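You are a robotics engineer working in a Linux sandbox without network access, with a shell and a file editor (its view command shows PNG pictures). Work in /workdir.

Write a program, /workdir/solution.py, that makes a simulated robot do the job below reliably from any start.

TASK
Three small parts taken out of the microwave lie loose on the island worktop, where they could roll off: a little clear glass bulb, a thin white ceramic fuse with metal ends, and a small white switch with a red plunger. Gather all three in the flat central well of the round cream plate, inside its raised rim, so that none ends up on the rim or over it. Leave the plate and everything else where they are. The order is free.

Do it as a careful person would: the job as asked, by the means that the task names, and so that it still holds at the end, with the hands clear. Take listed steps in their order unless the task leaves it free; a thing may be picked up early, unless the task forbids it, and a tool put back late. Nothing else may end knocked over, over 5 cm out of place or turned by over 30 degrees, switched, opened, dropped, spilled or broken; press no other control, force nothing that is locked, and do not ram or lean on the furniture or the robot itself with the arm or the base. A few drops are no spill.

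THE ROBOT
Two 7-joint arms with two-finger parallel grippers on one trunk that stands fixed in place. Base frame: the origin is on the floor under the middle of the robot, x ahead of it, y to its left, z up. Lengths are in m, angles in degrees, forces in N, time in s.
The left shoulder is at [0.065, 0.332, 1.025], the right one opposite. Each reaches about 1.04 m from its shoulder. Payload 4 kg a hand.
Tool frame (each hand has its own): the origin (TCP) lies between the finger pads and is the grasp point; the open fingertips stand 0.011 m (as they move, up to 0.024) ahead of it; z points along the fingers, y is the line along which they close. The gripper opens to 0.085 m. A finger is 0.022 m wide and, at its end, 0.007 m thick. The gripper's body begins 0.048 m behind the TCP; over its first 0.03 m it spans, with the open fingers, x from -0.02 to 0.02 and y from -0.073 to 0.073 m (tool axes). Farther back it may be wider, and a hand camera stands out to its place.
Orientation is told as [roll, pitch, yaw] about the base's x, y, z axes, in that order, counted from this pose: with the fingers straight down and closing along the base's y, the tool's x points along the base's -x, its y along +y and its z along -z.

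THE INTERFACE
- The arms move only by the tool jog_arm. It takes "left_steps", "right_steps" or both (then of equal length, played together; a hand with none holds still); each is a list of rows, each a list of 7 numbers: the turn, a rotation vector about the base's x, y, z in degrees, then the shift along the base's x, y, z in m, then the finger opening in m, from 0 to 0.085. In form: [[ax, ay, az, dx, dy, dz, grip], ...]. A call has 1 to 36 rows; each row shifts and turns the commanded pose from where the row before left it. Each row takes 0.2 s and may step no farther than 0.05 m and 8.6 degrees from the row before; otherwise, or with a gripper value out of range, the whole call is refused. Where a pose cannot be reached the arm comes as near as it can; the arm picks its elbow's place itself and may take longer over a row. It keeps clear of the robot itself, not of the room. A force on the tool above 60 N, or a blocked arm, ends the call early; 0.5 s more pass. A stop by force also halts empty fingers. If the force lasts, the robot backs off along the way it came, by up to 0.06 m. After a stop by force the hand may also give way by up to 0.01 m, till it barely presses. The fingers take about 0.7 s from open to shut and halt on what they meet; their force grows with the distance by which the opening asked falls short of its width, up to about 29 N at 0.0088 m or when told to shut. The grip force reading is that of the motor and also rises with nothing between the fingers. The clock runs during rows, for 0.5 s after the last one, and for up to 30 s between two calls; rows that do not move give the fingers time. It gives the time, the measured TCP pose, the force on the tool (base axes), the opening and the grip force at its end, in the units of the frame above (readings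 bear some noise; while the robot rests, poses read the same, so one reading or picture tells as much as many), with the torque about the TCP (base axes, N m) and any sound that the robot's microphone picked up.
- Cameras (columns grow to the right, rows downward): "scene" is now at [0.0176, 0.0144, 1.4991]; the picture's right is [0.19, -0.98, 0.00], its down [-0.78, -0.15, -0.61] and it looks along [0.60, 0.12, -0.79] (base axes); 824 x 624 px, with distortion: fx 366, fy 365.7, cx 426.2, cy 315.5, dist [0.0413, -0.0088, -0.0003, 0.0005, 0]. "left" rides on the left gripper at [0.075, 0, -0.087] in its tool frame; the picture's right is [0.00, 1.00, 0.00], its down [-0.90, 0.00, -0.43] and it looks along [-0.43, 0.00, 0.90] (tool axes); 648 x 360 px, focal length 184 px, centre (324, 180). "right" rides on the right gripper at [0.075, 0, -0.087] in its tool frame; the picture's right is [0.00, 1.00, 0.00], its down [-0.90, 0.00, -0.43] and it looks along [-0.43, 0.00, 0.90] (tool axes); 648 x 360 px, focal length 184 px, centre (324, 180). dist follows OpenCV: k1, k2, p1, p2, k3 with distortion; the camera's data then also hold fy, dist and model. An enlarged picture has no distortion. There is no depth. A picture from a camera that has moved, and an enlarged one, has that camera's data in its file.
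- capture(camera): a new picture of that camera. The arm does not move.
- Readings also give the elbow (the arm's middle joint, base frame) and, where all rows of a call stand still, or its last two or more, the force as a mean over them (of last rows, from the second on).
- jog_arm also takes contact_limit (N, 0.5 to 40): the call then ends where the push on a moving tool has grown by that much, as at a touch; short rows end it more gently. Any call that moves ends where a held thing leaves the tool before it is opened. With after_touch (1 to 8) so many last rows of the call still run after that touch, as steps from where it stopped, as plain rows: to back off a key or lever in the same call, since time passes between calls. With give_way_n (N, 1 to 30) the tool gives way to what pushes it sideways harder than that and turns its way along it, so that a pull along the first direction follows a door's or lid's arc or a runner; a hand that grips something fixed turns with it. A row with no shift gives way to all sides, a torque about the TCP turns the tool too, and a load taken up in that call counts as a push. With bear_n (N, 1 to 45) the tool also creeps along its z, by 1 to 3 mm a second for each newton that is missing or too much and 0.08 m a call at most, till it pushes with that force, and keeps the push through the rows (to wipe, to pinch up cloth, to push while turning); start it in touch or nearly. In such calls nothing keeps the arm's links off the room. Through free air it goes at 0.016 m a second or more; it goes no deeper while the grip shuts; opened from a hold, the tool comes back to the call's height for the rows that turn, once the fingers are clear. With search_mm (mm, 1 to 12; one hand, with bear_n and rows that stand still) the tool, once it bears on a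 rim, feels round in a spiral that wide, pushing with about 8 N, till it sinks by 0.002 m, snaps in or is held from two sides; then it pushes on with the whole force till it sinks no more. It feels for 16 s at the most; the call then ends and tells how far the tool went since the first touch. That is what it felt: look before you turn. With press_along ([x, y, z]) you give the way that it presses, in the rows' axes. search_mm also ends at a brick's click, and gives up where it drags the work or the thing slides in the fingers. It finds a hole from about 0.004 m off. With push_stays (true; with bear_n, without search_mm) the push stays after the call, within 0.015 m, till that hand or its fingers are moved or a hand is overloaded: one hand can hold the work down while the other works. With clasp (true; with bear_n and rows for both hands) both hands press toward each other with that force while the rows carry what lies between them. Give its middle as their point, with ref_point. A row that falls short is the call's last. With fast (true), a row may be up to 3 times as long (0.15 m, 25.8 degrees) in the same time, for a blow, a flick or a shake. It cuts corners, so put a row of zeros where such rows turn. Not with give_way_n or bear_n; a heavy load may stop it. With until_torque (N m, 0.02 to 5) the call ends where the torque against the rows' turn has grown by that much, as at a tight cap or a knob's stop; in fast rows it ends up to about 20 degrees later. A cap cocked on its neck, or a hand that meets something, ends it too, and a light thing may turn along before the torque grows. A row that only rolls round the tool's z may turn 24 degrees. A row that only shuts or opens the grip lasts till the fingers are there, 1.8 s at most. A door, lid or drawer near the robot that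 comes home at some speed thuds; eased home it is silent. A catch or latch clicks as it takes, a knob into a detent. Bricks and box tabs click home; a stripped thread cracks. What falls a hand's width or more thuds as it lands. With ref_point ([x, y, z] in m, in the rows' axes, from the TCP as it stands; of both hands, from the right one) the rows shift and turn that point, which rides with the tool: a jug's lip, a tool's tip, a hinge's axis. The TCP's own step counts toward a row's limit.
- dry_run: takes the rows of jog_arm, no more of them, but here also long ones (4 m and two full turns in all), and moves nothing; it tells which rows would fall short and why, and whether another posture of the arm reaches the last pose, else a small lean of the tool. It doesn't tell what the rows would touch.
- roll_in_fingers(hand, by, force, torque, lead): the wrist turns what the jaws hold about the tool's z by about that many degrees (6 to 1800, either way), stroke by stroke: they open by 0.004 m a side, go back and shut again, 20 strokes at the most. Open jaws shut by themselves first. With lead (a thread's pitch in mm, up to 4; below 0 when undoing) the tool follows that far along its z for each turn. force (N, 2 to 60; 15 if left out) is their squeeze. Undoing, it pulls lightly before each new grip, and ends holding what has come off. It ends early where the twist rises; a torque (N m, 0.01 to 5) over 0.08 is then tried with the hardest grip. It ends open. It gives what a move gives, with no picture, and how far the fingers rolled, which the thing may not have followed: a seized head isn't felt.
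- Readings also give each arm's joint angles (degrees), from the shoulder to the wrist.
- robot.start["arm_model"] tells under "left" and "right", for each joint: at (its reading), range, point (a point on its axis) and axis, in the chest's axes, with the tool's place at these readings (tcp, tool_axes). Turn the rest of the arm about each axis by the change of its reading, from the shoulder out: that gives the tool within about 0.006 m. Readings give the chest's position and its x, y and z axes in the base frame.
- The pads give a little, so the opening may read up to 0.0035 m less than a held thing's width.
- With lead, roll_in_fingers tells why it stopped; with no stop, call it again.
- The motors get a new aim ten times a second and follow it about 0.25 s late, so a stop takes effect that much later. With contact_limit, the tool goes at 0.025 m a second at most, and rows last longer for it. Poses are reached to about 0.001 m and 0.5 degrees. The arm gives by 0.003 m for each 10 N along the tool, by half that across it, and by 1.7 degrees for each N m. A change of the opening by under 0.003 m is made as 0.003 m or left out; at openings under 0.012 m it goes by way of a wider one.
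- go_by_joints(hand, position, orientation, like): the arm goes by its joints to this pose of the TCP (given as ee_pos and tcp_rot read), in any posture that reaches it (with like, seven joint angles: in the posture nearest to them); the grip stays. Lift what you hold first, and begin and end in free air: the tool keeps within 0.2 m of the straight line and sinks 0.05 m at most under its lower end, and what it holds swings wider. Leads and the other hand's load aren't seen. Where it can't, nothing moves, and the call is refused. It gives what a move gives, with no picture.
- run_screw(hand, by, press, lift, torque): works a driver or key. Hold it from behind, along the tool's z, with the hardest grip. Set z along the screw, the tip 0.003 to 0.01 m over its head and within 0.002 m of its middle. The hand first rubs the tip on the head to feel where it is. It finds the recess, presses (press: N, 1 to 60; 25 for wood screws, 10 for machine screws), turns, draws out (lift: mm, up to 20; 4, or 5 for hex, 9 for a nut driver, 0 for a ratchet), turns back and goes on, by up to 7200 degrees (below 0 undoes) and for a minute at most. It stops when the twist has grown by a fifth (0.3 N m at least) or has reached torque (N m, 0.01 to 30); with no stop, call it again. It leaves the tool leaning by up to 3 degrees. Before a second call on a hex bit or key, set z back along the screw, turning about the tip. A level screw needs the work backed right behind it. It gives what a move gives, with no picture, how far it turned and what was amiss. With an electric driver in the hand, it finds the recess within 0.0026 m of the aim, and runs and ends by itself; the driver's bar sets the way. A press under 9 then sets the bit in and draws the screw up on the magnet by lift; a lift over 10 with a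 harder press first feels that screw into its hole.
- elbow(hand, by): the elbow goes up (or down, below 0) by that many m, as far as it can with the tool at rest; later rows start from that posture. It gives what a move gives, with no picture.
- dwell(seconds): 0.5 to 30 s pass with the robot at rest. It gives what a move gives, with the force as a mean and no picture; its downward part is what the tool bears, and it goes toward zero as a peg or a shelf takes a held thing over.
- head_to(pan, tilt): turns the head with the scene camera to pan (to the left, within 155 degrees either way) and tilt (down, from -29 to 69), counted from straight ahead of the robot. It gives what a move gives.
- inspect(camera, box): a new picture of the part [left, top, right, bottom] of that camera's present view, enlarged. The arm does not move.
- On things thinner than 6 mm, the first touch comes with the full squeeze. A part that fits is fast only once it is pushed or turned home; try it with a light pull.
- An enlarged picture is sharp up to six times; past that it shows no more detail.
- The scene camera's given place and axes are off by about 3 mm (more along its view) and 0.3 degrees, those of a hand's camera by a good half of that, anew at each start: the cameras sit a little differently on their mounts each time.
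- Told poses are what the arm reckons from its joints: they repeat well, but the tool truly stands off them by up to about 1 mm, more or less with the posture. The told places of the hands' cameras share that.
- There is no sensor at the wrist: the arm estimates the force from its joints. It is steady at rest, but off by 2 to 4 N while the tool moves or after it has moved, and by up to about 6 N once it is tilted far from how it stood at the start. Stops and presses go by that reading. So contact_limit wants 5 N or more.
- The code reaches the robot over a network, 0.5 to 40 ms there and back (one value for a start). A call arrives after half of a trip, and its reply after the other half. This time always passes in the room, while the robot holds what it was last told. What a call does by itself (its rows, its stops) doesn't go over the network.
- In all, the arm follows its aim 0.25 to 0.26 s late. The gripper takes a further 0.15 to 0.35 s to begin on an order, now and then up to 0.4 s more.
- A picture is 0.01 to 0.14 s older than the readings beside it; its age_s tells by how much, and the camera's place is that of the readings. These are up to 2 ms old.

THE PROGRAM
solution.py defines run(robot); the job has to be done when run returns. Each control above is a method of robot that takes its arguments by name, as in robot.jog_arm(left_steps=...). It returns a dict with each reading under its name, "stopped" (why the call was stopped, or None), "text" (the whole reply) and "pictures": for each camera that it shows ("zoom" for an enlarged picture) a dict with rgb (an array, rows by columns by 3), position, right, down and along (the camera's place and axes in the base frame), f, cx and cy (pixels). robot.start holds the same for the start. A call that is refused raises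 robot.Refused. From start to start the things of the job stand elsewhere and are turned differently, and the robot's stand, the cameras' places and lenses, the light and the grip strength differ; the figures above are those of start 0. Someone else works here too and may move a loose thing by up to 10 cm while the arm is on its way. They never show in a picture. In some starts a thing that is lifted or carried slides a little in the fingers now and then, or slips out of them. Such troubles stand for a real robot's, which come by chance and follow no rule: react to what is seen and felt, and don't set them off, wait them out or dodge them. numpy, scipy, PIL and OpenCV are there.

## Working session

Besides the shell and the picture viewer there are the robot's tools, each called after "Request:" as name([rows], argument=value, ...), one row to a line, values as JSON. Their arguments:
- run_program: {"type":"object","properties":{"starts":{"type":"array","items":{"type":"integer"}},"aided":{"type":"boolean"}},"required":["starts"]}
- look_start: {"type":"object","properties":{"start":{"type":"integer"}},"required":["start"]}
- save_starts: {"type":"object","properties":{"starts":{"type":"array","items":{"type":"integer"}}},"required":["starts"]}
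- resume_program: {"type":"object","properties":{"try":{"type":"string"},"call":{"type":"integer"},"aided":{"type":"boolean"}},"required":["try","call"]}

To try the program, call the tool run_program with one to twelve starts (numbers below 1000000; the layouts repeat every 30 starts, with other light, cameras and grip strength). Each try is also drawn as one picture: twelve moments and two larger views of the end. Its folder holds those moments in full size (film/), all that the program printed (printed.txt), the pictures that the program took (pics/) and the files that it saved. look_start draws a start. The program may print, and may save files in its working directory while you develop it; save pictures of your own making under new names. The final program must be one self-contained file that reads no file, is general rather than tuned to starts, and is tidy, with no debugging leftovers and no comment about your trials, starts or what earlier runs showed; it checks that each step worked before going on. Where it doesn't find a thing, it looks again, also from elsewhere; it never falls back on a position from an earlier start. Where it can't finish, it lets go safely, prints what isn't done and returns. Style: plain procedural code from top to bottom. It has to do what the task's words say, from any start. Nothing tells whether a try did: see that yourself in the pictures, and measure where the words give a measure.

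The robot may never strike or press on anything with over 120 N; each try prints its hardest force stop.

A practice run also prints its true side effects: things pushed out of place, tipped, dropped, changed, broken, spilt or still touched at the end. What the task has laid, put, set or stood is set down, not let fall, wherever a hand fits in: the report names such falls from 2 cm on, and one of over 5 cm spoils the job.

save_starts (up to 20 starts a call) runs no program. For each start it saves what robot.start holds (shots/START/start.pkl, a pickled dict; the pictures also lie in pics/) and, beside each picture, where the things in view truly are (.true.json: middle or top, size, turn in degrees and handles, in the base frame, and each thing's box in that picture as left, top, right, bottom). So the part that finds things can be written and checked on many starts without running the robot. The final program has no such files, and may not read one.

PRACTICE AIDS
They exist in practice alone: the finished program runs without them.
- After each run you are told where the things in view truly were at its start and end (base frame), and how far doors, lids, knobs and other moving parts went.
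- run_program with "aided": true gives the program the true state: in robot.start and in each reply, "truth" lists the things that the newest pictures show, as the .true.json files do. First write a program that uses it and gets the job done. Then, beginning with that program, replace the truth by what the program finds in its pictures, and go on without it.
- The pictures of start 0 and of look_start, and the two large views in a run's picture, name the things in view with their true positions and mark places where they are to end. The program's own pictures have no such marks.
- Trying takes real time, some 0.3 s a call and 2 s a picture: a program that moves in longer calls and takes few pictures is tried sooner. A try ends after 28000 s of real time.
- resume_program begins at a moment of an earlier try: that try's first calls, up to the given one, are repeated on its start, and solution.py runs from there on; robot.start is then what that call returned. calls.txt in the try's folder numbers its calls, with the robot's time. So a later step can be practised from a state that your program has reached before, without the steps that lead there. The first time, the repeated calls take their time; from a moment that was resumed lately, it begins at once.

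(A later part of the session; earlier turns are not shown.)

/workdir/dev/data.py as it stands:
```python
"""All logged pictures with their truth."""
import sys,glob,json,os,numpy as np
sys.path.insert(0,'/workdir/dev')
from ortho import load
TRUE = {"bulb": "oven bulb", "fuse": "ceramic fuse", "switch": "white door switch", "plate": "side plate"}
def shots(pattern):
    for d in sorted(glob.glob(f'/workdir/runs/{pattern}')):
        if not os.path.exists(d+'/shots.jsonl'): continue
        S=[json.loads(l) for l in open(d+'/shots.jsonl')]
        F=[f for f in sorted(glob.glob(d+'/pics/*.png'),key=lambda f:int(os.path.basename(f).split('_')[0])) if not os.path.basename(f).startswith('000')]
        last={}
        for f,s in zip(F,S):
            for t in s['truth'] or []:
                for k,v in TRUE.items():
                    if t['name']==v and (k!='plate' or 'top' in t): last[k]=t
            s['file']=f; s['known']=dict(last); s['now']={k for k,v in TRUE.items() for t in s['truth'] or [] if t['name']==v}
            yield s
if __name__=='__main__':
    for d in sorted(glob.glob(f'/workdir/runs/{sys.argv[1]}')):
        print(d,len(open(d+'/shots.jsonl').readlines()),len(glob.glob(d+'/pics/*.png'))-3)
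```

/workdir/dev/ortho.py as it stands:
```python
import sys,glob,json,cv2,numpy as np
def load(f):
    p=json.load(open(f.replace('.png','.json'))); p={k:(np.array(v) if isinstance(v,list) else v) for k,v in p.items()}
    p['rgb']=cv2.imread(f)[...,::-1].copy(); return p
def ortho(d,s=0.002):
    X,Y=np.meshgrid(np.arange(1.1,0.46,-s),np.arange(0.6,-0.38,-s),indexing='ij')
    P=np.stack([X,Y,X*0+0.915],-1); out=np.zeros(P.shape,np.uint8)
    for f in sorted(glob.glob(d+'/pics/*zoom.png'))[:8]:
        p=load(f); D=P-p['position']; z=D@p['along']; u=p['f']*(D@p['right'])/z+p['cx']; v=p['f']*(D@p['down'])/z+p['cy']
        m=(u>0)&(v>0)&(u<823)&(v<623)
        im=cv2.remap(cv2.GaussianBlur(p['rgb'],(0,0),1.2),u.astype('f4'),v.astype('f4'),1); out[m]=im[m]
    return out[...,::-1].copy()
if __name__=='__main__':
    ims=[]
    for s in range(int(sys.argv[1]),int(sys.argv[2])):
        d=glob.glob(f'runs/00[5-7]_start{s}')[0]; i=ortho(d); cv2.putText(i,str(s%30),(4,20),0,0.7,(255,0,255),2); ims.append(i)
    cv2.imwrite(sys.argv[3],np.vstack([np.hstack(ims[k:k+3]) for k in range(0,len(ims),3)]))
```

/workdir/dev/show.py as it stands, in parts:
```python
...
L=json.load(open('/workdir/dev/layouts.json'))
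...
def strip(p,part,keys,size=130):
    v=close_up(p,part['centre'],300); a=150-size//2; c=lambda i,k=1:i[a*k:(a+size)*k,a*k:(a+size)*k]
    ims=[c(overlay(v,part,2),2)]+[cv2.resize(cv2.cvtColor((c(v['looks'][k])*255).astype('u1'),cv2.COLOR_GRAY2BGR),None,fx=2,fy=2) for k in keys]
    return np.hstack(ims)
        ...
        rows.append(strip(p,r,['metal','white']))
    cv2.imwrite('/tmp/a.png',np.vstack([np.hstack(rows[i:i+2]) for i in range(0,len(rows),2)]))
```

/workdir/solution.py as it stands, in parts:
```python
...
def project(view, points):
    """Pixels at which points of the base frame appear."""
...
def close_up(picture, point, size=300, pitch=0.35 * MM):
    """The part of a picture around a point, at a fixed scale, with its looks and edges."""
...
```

```bash
cd /workdir && cp solution.py final_v1.py && export OMP_NUM_THREADS=1 OPENBLAS_NUM_THREADS=1; ls runs/014_start1006; sed -n 14,24p runs/014_start1006/calls.txt | cut -c1-200; python3 -c "
import json; print(json.load(open('dev/layouts.json'))['0'])"; cat > dev/ends.py <<'EOF'
import sys; sys.path.insert(0,'/workdir/dev')
from data import *
from show import *
ims=[]
for d in sorted(glob.glob(f'/workdir/runs/{sys.argv[1]}_*'),key=lambda d:int(d.split('start')[1])):
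    n=int(d.split('start')[1]); files=sorted(glob.glob(d+'/pics/*zoom*.png'))[-8:]
    pl=np.array([*L[str(n%30)]['plate'][0][:2],0.925]); best=None
    for f in files:
        p=load(f); q=project(p,pl); m=min(*q,*(np.array(p['rgb'].shape[1::-1])-q))
        if best is None or m>best[0]: best=(m,p)
    v=close_up(best[1],pl,280,0.0007); im=v['rgb'][45:235,:,::-1].copy(); cv2.putText(im,str(n),(4,16),0,0.6,(255,0,255),2); ims.append(im)
while len(ims)%4: ims.append(0*ims[0])
cv2.imwrite('/tmp/a.png',np.vstack([np.hstack(ims[i:i+4]) for i in range(0,len(ims),4)]))
EOF
python3 dev/ends.py 014
```

```text
calls.txt
film
film.png
pics
printed.txt
solution.py
14 53.1 s jog_arm
15 53.1 s capture
16 53.1 s inspect
17 55.8 s jog_arm
18 55.9 s capture
19 55.9 s inspect
20 59.3 s jog_arm
21 60.4 s jog_arm
22 62.7 s jog_arm
23 62.8 s capture
24 62.8 s inspect
{'bulb': [[0.535, -0.153, 0.941], -131.0], 'plate': [[0.626, 0.174, 0.921], 156.0], 'fuse': [[0.53, 0.454, 0.918], -55.0], 'switch': [[0.746, 0.367, 0.923], -160.0]}
```

View /tmp/a.png

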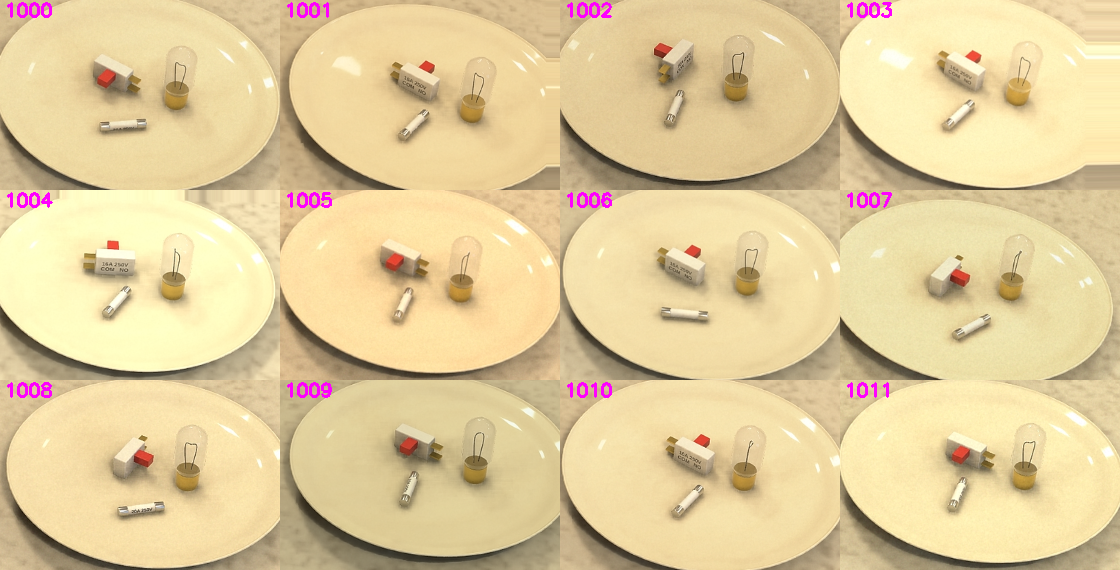

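```bash
cd /workdir && cat > dev/retry.py <<'EOF'
import sys,glob
for d in sorted(glob.glob(f'/workdir/runs/{sys.argv[1]}_*'),key=lambda d:int(d.split('start')[1])):
    s=''.join({'jog_arm':'j','capture':'c','inspect':'i','head_to':'|','go_by_joints':'P'}.get(l.split()[-1],'') for l in open(d+'/calls.txt') if l.strip())
    goes=[g.replace('ciiiiiiii','',1) for g in s.split('|')[1:]]
    if len(goes)!=4: print(d.split('start')[1],*goes)
EOF
python3 dev/retry.py 014
```

```text
1006 jjcijcijjjcijjjjcjjjjjjjP jjcijP jjcijcijjjjjjjjjcjjjjjjjP jjcijcijjjjjjjcjjjjjjjP 
1011 jjcijcijjjcijjjjcjjjjjjjjP jjcijP jjcijcijcijjjjjjjjcjjjjjjjP jjcijcijjjjjjjcjjjjjjjjP 
```

Request:
run_program(starts=[1012,1013,1014,1015,1016,1017,1018,1019,1020,1021,1022,1023])

```text
start 1012: the program ran to its end; ended at 237 s after 117 calls; force stops 0; side effects: none; picture: runs/015_start1012/film.png
truly, at the start (base frame, m): oven bulb middle [0.66, -0.211, 0.941], turned -165.0 degrees; side plate top [0.646, -0.046, 0.921], turned 145.0 degrees; ceramic fuse middle [0.673, 0.254, 0.918], turned -49.0 degrees; white door switch middle [0.554, 0.282, 0.923], turned -14.0 degrees; white door switch plunger middle [0.549, 0.272, 0.926], slid to -0.0 (shut 0.0, open 0.01); side plate middle [0.646, -0.046, 0.925], turned 145.0 degrees
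truly, at the end (base frame, m): oven bulb middle [0.645, -0.074, 0.947], turned -139.0 degrees; side plate top [0.646, -0.046, 0.921], turned 145.0 degrees; ceramic fuse middle [0.612, -0.04, 0.924], turned -62.0 degrees; white door switch middle [0.659, -0.022, 0.929], turned -123.0 degrees
truly, parts that move: white door switch plunger slides from 0 (shut) to 10 (open) mm: -0 at the start, -0 to -0 on the way, -0 at the end; centre left drawer slides from 0 (shut) to 420 (open) mm: 0 at the start, 0 to 0 on the way, 0 at the end; multimeter dial turns from -60 (shut) to 60 (open) degrees: -60 at the start, -60 to -60 on the way, -60 at the end; outer right drawer slides from 0 (shut) to 420 (open) mm: 0 at the start, 0 to 0 on the way, 0 at the end; centre right drawer slides from 0 (shut) to 420 (open) mm: 0 at the start, 0 to 0 on the way, 0 at the end
All three parts are in the well of the plate.

start 1013: the program ran to its end; ended at 282 s after 137 calls; force stops 0; side effects: none; picture: runs/015_start1013/film.png
truly, at the start (base frame, m): oven bulb middle [0.68, -0.241, 0.941], turned 168.0 degrees; side plate top [0.743, -0.092, 0.921], turned 81.0 degrees; ceramic fuse middle [0.722, 0.2, 0.918], turned 133.0 degrees; white door switch middle [0.779, 0.285, 0.923], turned -88.0 degrees
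truly, at the end (base frame, m): oven bulb middle [0.743, -0.122, 0.947], turned -158.0 degrees; side plate top [0.743, -0.092, 0.921], turned 81.0 degrees; ceramic fuse middle [0.717, -0.08, 0.924], turned 132.0 degrees; white door switch middle [0.763, -0.078, 0.929], turned -122.0 degrees
truly, parts that move: white door switch plunger slides from 0 (shut) to 10 (open) mm: -0 at the start, -0 to -0 on the way, -0 at the end; multimeter dial turns from -60 (shut) to 60 (open) degrees: -60 at the start, -60 to -60 on the way, -60 at the end; centre left drawer slides from 0 (shut) to 420 (open) mm: 0 at the start, 0 to 0 on the way, 0 at the end; outer right drawer slides from 0 (shut) to 420 (open) mm: 0 at the start, 0 to 0 on the way, 0 at the end; centre right drawer slides from 0 (shut) to 420 (open) mm: 0 at the start, 0 to 0 on the way, 0 at the end
All three parts are in the well of the plate.

start 1014: the program ran to its end; ended at 283 s after 137 calls; force stops 0; side effects: none; picture: runs/015_start1014/film.png
truly, at the start (base frame, m): oven bulb middle [0.662, -0.026, 0.941], turned 116.0 degrees; side plate top [0.798, -0.041, 0.921], turned 84.0 degrees; ceramic fuse middle [0.676, 0.408, 0.918], turned 8.0 degrees; white door switch middle [0.696, 0.216, 0.923], turned -49.0 degrees
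truly, at the end (base frame, m): oven bulb middle [0.8, -0.069, 0.947], turned 122.0 degrees; side plate top [0.798, -0.041, 0.921], turned 85.0 degrees; ceramic fuse middle [0.764, -0.034, 0.924], turned -55.0 degrees; white door switch middle [0.816, -0.024, 0.929], turned -68.0 degrees
truly, parts that move: centre left drawer slides from 0 (shut) to 420 (open) mm: 0 at the start, 0 to 0 on the way, 0 at the end; multimeter dial turns from -60 (shut) to 60 (open) degrees: -60 at the start, -60 to -60 on the way, -60 at the end; white door switch plunger slides from 0 (shut) to 10 (open) mm: -0 at the start, -0 to -0 on the way, -0 at the end; centre right drawer slides from 0 (shut) to 420 (open) mm: 0 at the start, 0 to 0 on the way, 0 at the end; outer right drawer slides from 0 (shut) to 420 (open) mm: 0 at the start, 0 to 0 on the way, 0 at the end
All three parts are in the well of the plate.

start 1015: the program ran to its end; ended at 304 s after 142 calls; force stops 0; side effects: none; picture: runs/015_start1015/film.png
truly, at the start (base frame, m): oven bulb middle [0.97, -0.118, 0.941], turned 55.0 degrees; side plate top [0.786, -0.016, 0.921], turned -100.0 degrees; ceramic fuse middle [0.798, 0.132, 0.918], turned 141.0 degrees; white door switch middle [0.942, 0.418, 0.923], turned 19.0 degrees; side plate middle [0.786, -0.016, 0.925], turned -100.0 degrees
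truly, at the end (base frame, m): oven bulb middle [0.792, -0.053, 0.947], turned 94.0 degrees; side plate top [0.786, -0.016, 0.921], turned -100.0 degrees; ceramic fuse middle [0.76, -0.035, 0.924], turned 124.0 degrees; white door switch middle [0.798, -0.016, 0.929], turned -11.0 degrees
truly, parts that move: white door switch plunger slides from 0 (shut) to 10 (open) mm: -0 at the start, -0 to -0 on the way, -0 at the end; multimeter dial turns from -60 (shut) to 60 (open) degrees: -60 at the start, -60 to -60 on the way, -60 at the end; centre left drawer slides from 0 (shut) to 420 (open) mm: 0 at the start, 0 to 0 on the way, 0 at the end; outer right drawer slides from 0 (shut) to 420 (open) mm: 0 at the start, 0 to 0 on the way, 0 at the end; centre right drawer slides from 0 (shut) to 420 (open) mm: 0 at the start, 0 to 0 on the way, 0 at the end
All three parts are in the well of the plate.

start 1016: the program ran to its end; ended at 244 s after 115 calls; force stops 0; side effects: none; picture: runs/015_start1016/film.png
truly, at the start (base frame, m): oven bulb middle [0.603, -0.09, 0.941], turned 29.0 degrees; side plate top [0.77, 0.0, 0.921], turned -90.0 degrees; ceramic fuse middle [0.694, 0.424, 0.918], turned 100.0 degrees; white door switch middle [0.9, 0.073, 0.923], turned -15.0 degrees
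truly, at the end (base frame, m): oven bulb middle [0.769, -0.029, 0.947], turned 39.0 degrees; side plate top [0.77, 0.0, 0.921], turned -90.0 degrees; ceramic fuse middle [0.749, 0.001, 0.924], turned 169.0 degrees; white door switch middle [0.789, 0.017, 0.929], turned -26.0 degrees
truly, parts that move: multimeter dial turns from -60 (shut) to 60 (open) degrees: -60 at the start, -60 to -60 on the way, -60 at the end; centre left drawer slides from 0 (shut) to 420 (open) mm: 0 at the start, 0 to 0 on the way, 0 at the end; white door switch plunger slides from 0 (shut) to 10 (open) mm: -0 at the start, -0 to -0 on the way, -0 at the end; outer right drawer slides from 0 (shut) to 420 (open) mm: 0 at the start, 0 to 0 on the way, 0 at the end; centre right drawer slides from 0 (shut) to 420 (open) mm: 0 at the start, 0 to 0 on the way, 0 at the end
All three parts are in the well of the plate.

start 1017: the program ran to its end; ended at 238 s after 117 calls; force stops 0; side effects: none; picture: runs/015_start1017/film.png
truly, at the start (base frame, m): oven bulb middle [0.595, -0.23, 0.941], turned -106.0 degrees; side plate top [0.671, -0.07, 0.921], turned 118.0 degrees; white door switch middle [0.544, 0.151, 0.923], turned -106.0 degrees; side plate middle [0.671, -0.07, 0.925], turned 118.0 degrees; white door switch plunger middle [0.534, 0.156, 0.926], slid to -0.0 (shut 0.0, open 0.01); stubby screwdriver middle [0.841, -0.25, 0.929], turned 10.0 degrees
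truly, at the end (base frame, m): oven bulb middle [0.672, -0.101, 0.947], turned -67.0 degrees; side plate top [0.671, -0.07, 0.921], turned 118.0 degrees; ceramic fuse middle [0.648, -0.057, 0.924], turned -4.0 degrees; white door switch middle [0.688, -0.057, 0.929], turned -124.0 degrees
truly, parts that move: white door switch plunger slides from 0 (shut) to 10 (open) mm: -0 at the start, -0 to -0 on the way, -0 at the end; centre left drawer slides from 0 (shut) to 420 (open) mm: 0 at the start, 0 to 0 on the way, 0 at the end; multimeter dial turns from -60 (shut) to 60 (open) degrees: -60 at the start, -60 to -60 on the way, -60 at the end; centre right drawer slides from 0 (shut) to 420 (open) mm: 0 at the start, 0 to 0 on the way, 0 at the end
All three parts are in the well of the plate.

start 1018: the program ran to its end; ended at 290 s after 141 calls; force stops 0; side effects: none; picture: runs/015_start1018/film.png
truly, at the start (base frame, m): oven bulb middle [0.629, -0.194, 0.941], turned -153.0 degrees; side plate top [0.665, -0.022, 0.921], turned -84.0 degrees; ceramic fuse middle [0.61, 0.153, 0.918], turned -77.0 degrees; side plate middle [0.665, -0.022, 0.925], turned -84.0 degrees
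truly, at the end (base frame, m): oven bulb middle [0.665, -0.051, 0.947], turned -111.0 degrees; side plate top [0.665, -0.022, 0.921], turned -84.0 degrees; ceramic fuse middle [0.639, -0.01, 0.924], turned -1.0 degrees; white door switch middle [0.683, -0.011, 0.929], turned -120.0 degrees
truly, parts that move: white door switch plunger slides from 0 (shut) to 10 (open) mm: -0 at the start, -0 to -0 on the way, -0 at the end; multimeter dial turns from -60 (shut) to 60 (open) degrees: -60 at the start, -60 to -60 on the way, -60 at the end; centre left drawer slides from 0 (shut) to 420 (open) mm: 0 at the start, 0 to 0 on the way, 0 at the end; outer right drawer slides from 0 (shut) to 420 (open) mm: 0 at the start, 0 to 0 on the way, 0 at the end; centre right drawer slides from 0 (shut) to 420 (open) mm: 0 at the start, 0 to 0 on the way, 0 at the end
All three parts are in the well of the plate.

start 1019: the program ran to its end; ended at 233 s after 116 calls; force stops 0; side effects: none; picture: runs/015_start1019/film.png
truly, at the start (base frame, m): oven bulb middle [0.6, -0.137, 0.941], turned -166.0 degrees; side plate top [0.711, 0.033, 0.921], turned -73.0 degrees; ceramic fuse middle [0.725, 0.209, 0.918], turned -13.0 degrees; white door switch middle [0.711, 0.424, 0.923], turned 165.0 degrees; side plate middle [0.711, 0.033, 0.925], turned -73.0 degrees
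truly, at the end (base frame, m): oven bulb middle [0.699, 0.005, 0.947], turned -160.0 degrees; side plate top [0.711, 0.033, 0.921], turned -73.0 degrees; ceramic fuse middle [0.687, 0.044, 0.924], turned -25.0 degrees; white door switch middle [0.73, 0.046, 0.929], turned 66.0 degrees
truly, parts that move: white door switch plunger slides from 0 (shut) to 10 (open) mm: -0 at the start, -0 to -0 on the way, -0 at the end; multimeter dial turns from -60 (shut) to 60 (open) degrees: -60 at the start, -60 to -60 on the way, -60 at the end; centre left drawer slides from 0 (shut) to 420 (open) mm: 0 at the start, 0 to 0 on the way, 0 at the end; outer right drawer slides from 0 (shut) to 420 (open) mm: 0 at the start, 0 to 0 on the way, 0 at the end; centre right drawer slides from 0 (shut) to 420 (open) mm: 0 at the start, 0 to 0 on the way, 0 at the end
All three parts are in the well of the plate.

start 1020: the program ran to its end; ended at 235 s after 114 calls; force stops 0; side effects: none; picture: runs/015_start1020/film.png
truly, at the start (base frame, m): oven bulb middle [0.535, -0.153, 0.941], turned -131.0 degrees; side plate top [0.626, 0.174, 0.921], turned 156.0 degrees; ceramic fuse middle [0.53, 0.454, 0.918], turned -55.0 degrees; white door switch middle [0.746, 0.367, 0.923], turned -160.0 degrees; side plate middle [0.626, 0.174, 0.925], turned 156.0 degrees
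truly, at the end (base frame, m): oven bulb middle [0.623, 0.145, 0.947], turned -161.0 degrees; side plate top [0.626, 0.174, 0.921], turned 156.0 degrees; ceramic fuse middle [0.592, 0.179, 0.924], turned -75.0 degrees; white door switch middle [0.638, 0.191, 0.929], turned -105.0 degrees; microwave door middle [0.42, -1.03, 1.075], turned to 6.0 degrees (shut 0.0, open 100.0)
truly, parts that move: white door switch plunger slides from 0 (shut) to 10 (open) mm: -0 at the start, -0 to -0 on the way, -0 at the end; multimeter dial turns from -60 (shut) to 60 (open) degrees: -60 at the start, -60 to -60 on the way, -60 at the end; centre left drawer slides from 0 (shut) to 420 (open) mm: 0 at the start, 0 to 0 on the way, 0 at the end; outer right drawer slides from 0 (shut) to 420 (open) mm: 0 at the start, 0 to 0 on the way, 0 at the end; centre right drawer slides from 0 (shut) to 420 (open) mm: 0 at the start, 0 to 0 on the way, 0 at the end; microwave door turns from 0 (shut) to 100 (open) degrees: 6 at the start, 6 to 6 on the way, 6 at the end
All three parts are in the well of the plate.

start 1021: the program ran to its end; ended at 279 s after 132 calls; force stops 0; side effects: none; picture: runs/015_start1021/film.png
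truly, at the start (base frame, m): oven bulb middle [0.558, -0.2, 0.941], turned -22.0 degrees; side plate top [0.688, 0.003, 0.921], turned 104.0 degrees; ceramic fuse middle [0.644, 0.292, 0.918], turned 118.0 degrees; white door switch middle [0.707, 0.285, 0.923], turned 161.0 degrees; side plate middle [0.688, 0.003, 0.925], turned 104.0 degrees
truly, at the end (base frame, m): oven bulb middle [0.683, -0.025, 0.947], turned 6.0 degrees; side plate top [0.688, 0.003, 0.921], turned 104.0 degrees; ceramic fuse middle [0.662, 0.016, 0.924], turned 167.0 degrees; white door switch middle [0.701, 0.023, 0.929], turned 62.0 degrees
truly, parts that move: white door switch plunger slides from 0 (shut) to 10 (open) mm: -0 at the start, -0 to -0 on the way, -0 at the end; multimeter dial turns from -60 (shut) to 60 (open) degrees: -60 at the start, -60 to -60 on the way, -60 at the end; centre left drawer slides from 0 (shut) to 420 (open) mm: 0 at the start, 0 to 0 on the way, 0 at the end; outer right drawer slides from 0 (shut) to 420 (open) mm: 0 at the start, 0 to 0 on the way, 0 at the end; centre right drawer slides from 0 (shut) to 420 (open) mm: 0 at the start, 0 to 0 on the way, 0 at the end
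All three parts are in the well of the plate.

start 1022: the program ran to its end; ended at 235 s after 117 calls; force stops 0; side effects: none; picture: runs/015_start1022/film.png
truly, at the start (base frame, m): oven bulb middle [0.821, -0.129, 0.941], turned -115.0 degrees; side plate top [0.635, -0.094, 0.921], turned 135.0 degrees; ceramic fuse middle [0.587, 0.075, 0.918], turned 179.0 degrees; white door switch middle [0.808, 0.4, 0.923], turned 179.0 degrees; side plate middle [0.635, -0.094, 0.925], turned 135.0 degrees
truly, at the end (base frame, m): oven bulb middle [0.634, -0.126, 0.947], turned -108.0 degrees; side plate top [0.635, -0.094, 0.921], turned 135.0 degrees; ceramic fuse middle [0.614, -0.081, 0.924], turned -157.0 degrees; white door switch middle [0.654, -0.076, 0.929], turned 127.0 degrees
truly, parts that move: white door switch plunger slides from 0 (shut) to 10 (open) mm: -0 at the start, -0 to -0 on the way, -0 at the end; multimeter dial turns from -60 (shut) to 60 (open) degrees: -60 at the start, -60 to -60 on the way, -60 at the end; centre left drawer slides from 0 (shut) to 420 (open) mm: 0 at the start, 0 to 0 on the way, 0 at the end; outer right drawer slides from 0 (shut) to 420 (open) mm: 0 at the start, 0 to 0 on the way, 0 at the end; centre right drawer slides from 0 (shut) to 420 (open) mm: 0 at the start, 0 to 0 on the way, 0 at the end
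All three parts are in the well of the plate.

start 1023: the program ran to its end; ended at 240 s after 115 calls; force stops 0; side effects: none; picture: runs/015_start1023/film.png
truly, at the start (base frame, m): oven bulb middle [0.912, -0.058, 0.941], turned -143.0 degrees; side plate top [0.618, -0.017, 0.921], turned -89.0 degrees; ceramic fuse middle [0.553, 0.252, 0.918], turned -151.0 degrees; white door switch middle [0.58, 0.207, 0.923], turned -147.0 degrees; side plate middle [0.618, -0.017, 0.925], turned -89.0 degrees; white door switch plunger middle [0.576, 0.217, 0.926], slid to -0.0 (shut 0.0, open 0.01)
truly, at the end (base frame, m): oven bulb middle [0.617, -0.045, 0.947], turned -128.0 degrees; side plate top [0.618, -0.017, 0.921], turned -89.0 degrees; ceramic fuse middle [0.589, -0.003, 0.924], turned 88.0 degrees; white door switch middle [0.633, -0.005, 0.929], turned -121.0 degrees
truly, parts that move: white door switch plunger slides from 0 (shut) to 10 (open) mm: -0 at the start, -0 to -0 on the way, -0 at the end; multimeter dial turns from -60 (shut) to 60 (open) degrees: -60 at the start, -60 to -60 on the way, -60 at the end; centre left drawer slides from 0 (shut) to 420 (open) mm: 0 at the start, 0 to 0 on the way, 0 at the end; centre right drawer slides from 0 (shut) to 420 (open) mm: 0 at the start, 0 to 0 on the way, 0 at the end; outer right drawer slides from 0 (shut) to 420 (open) mm: 0 at the start, 0 to 0 on the way, 0 at the end
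All three parts are in the well of the plate.
```

```bash
cd /workdir && md5sum solution.py final_v1.py && python3 dev/retry.py 015 && python3 dev/ends.py 015; ls; ls tries 2>/dev/null | tail
```

```text
a07d9f5c177e9149b53909d318b831a0  solution.py
a07d9f5c177e9149b53909d318b831a0  final_v1.py
1013 jjcijcijP jjcijcijjjcijjjjcjjjjjjjjjP jjcijcijjjjjjjjjcjjjjjjjjP jjcijcijjjjjjjcjjjjjjjP 
1014 jjcijcijP jjcijcijjjcijjjjcjjjjjjjjP jjcijcijjjjjjjjcjjjjjjjjjP jjcijcijjjjjjjcjjjjjjjjP 
1015 jjcijcijjjcijjjjP jjcijcijjjcijjjjcjjjjjjjjP jjcijcijjjjjjjjcjjjjjjjP jjcijcijjjjjjjcjjjjjjjP 
1018 jjcijcijjjcijjjjP jjcijcijjjcijjjjcjjjjjjjP jjcijcijjjjjjjjcjjjjjjjP jjcijcijjjjjjjcjjjjjjjP 
1021 jjcijP jjcijcijjjcijjjjcjjjjjjjjP jjcijcijjjjjjjjcjjjjjjjP jjcijcijjjjjjjcjjjjjjjjP 
__pycache__
build.sh
dev
final_v1.py
pics
runs
shots
solution.py
src
src_v011
start0
summ.py
```

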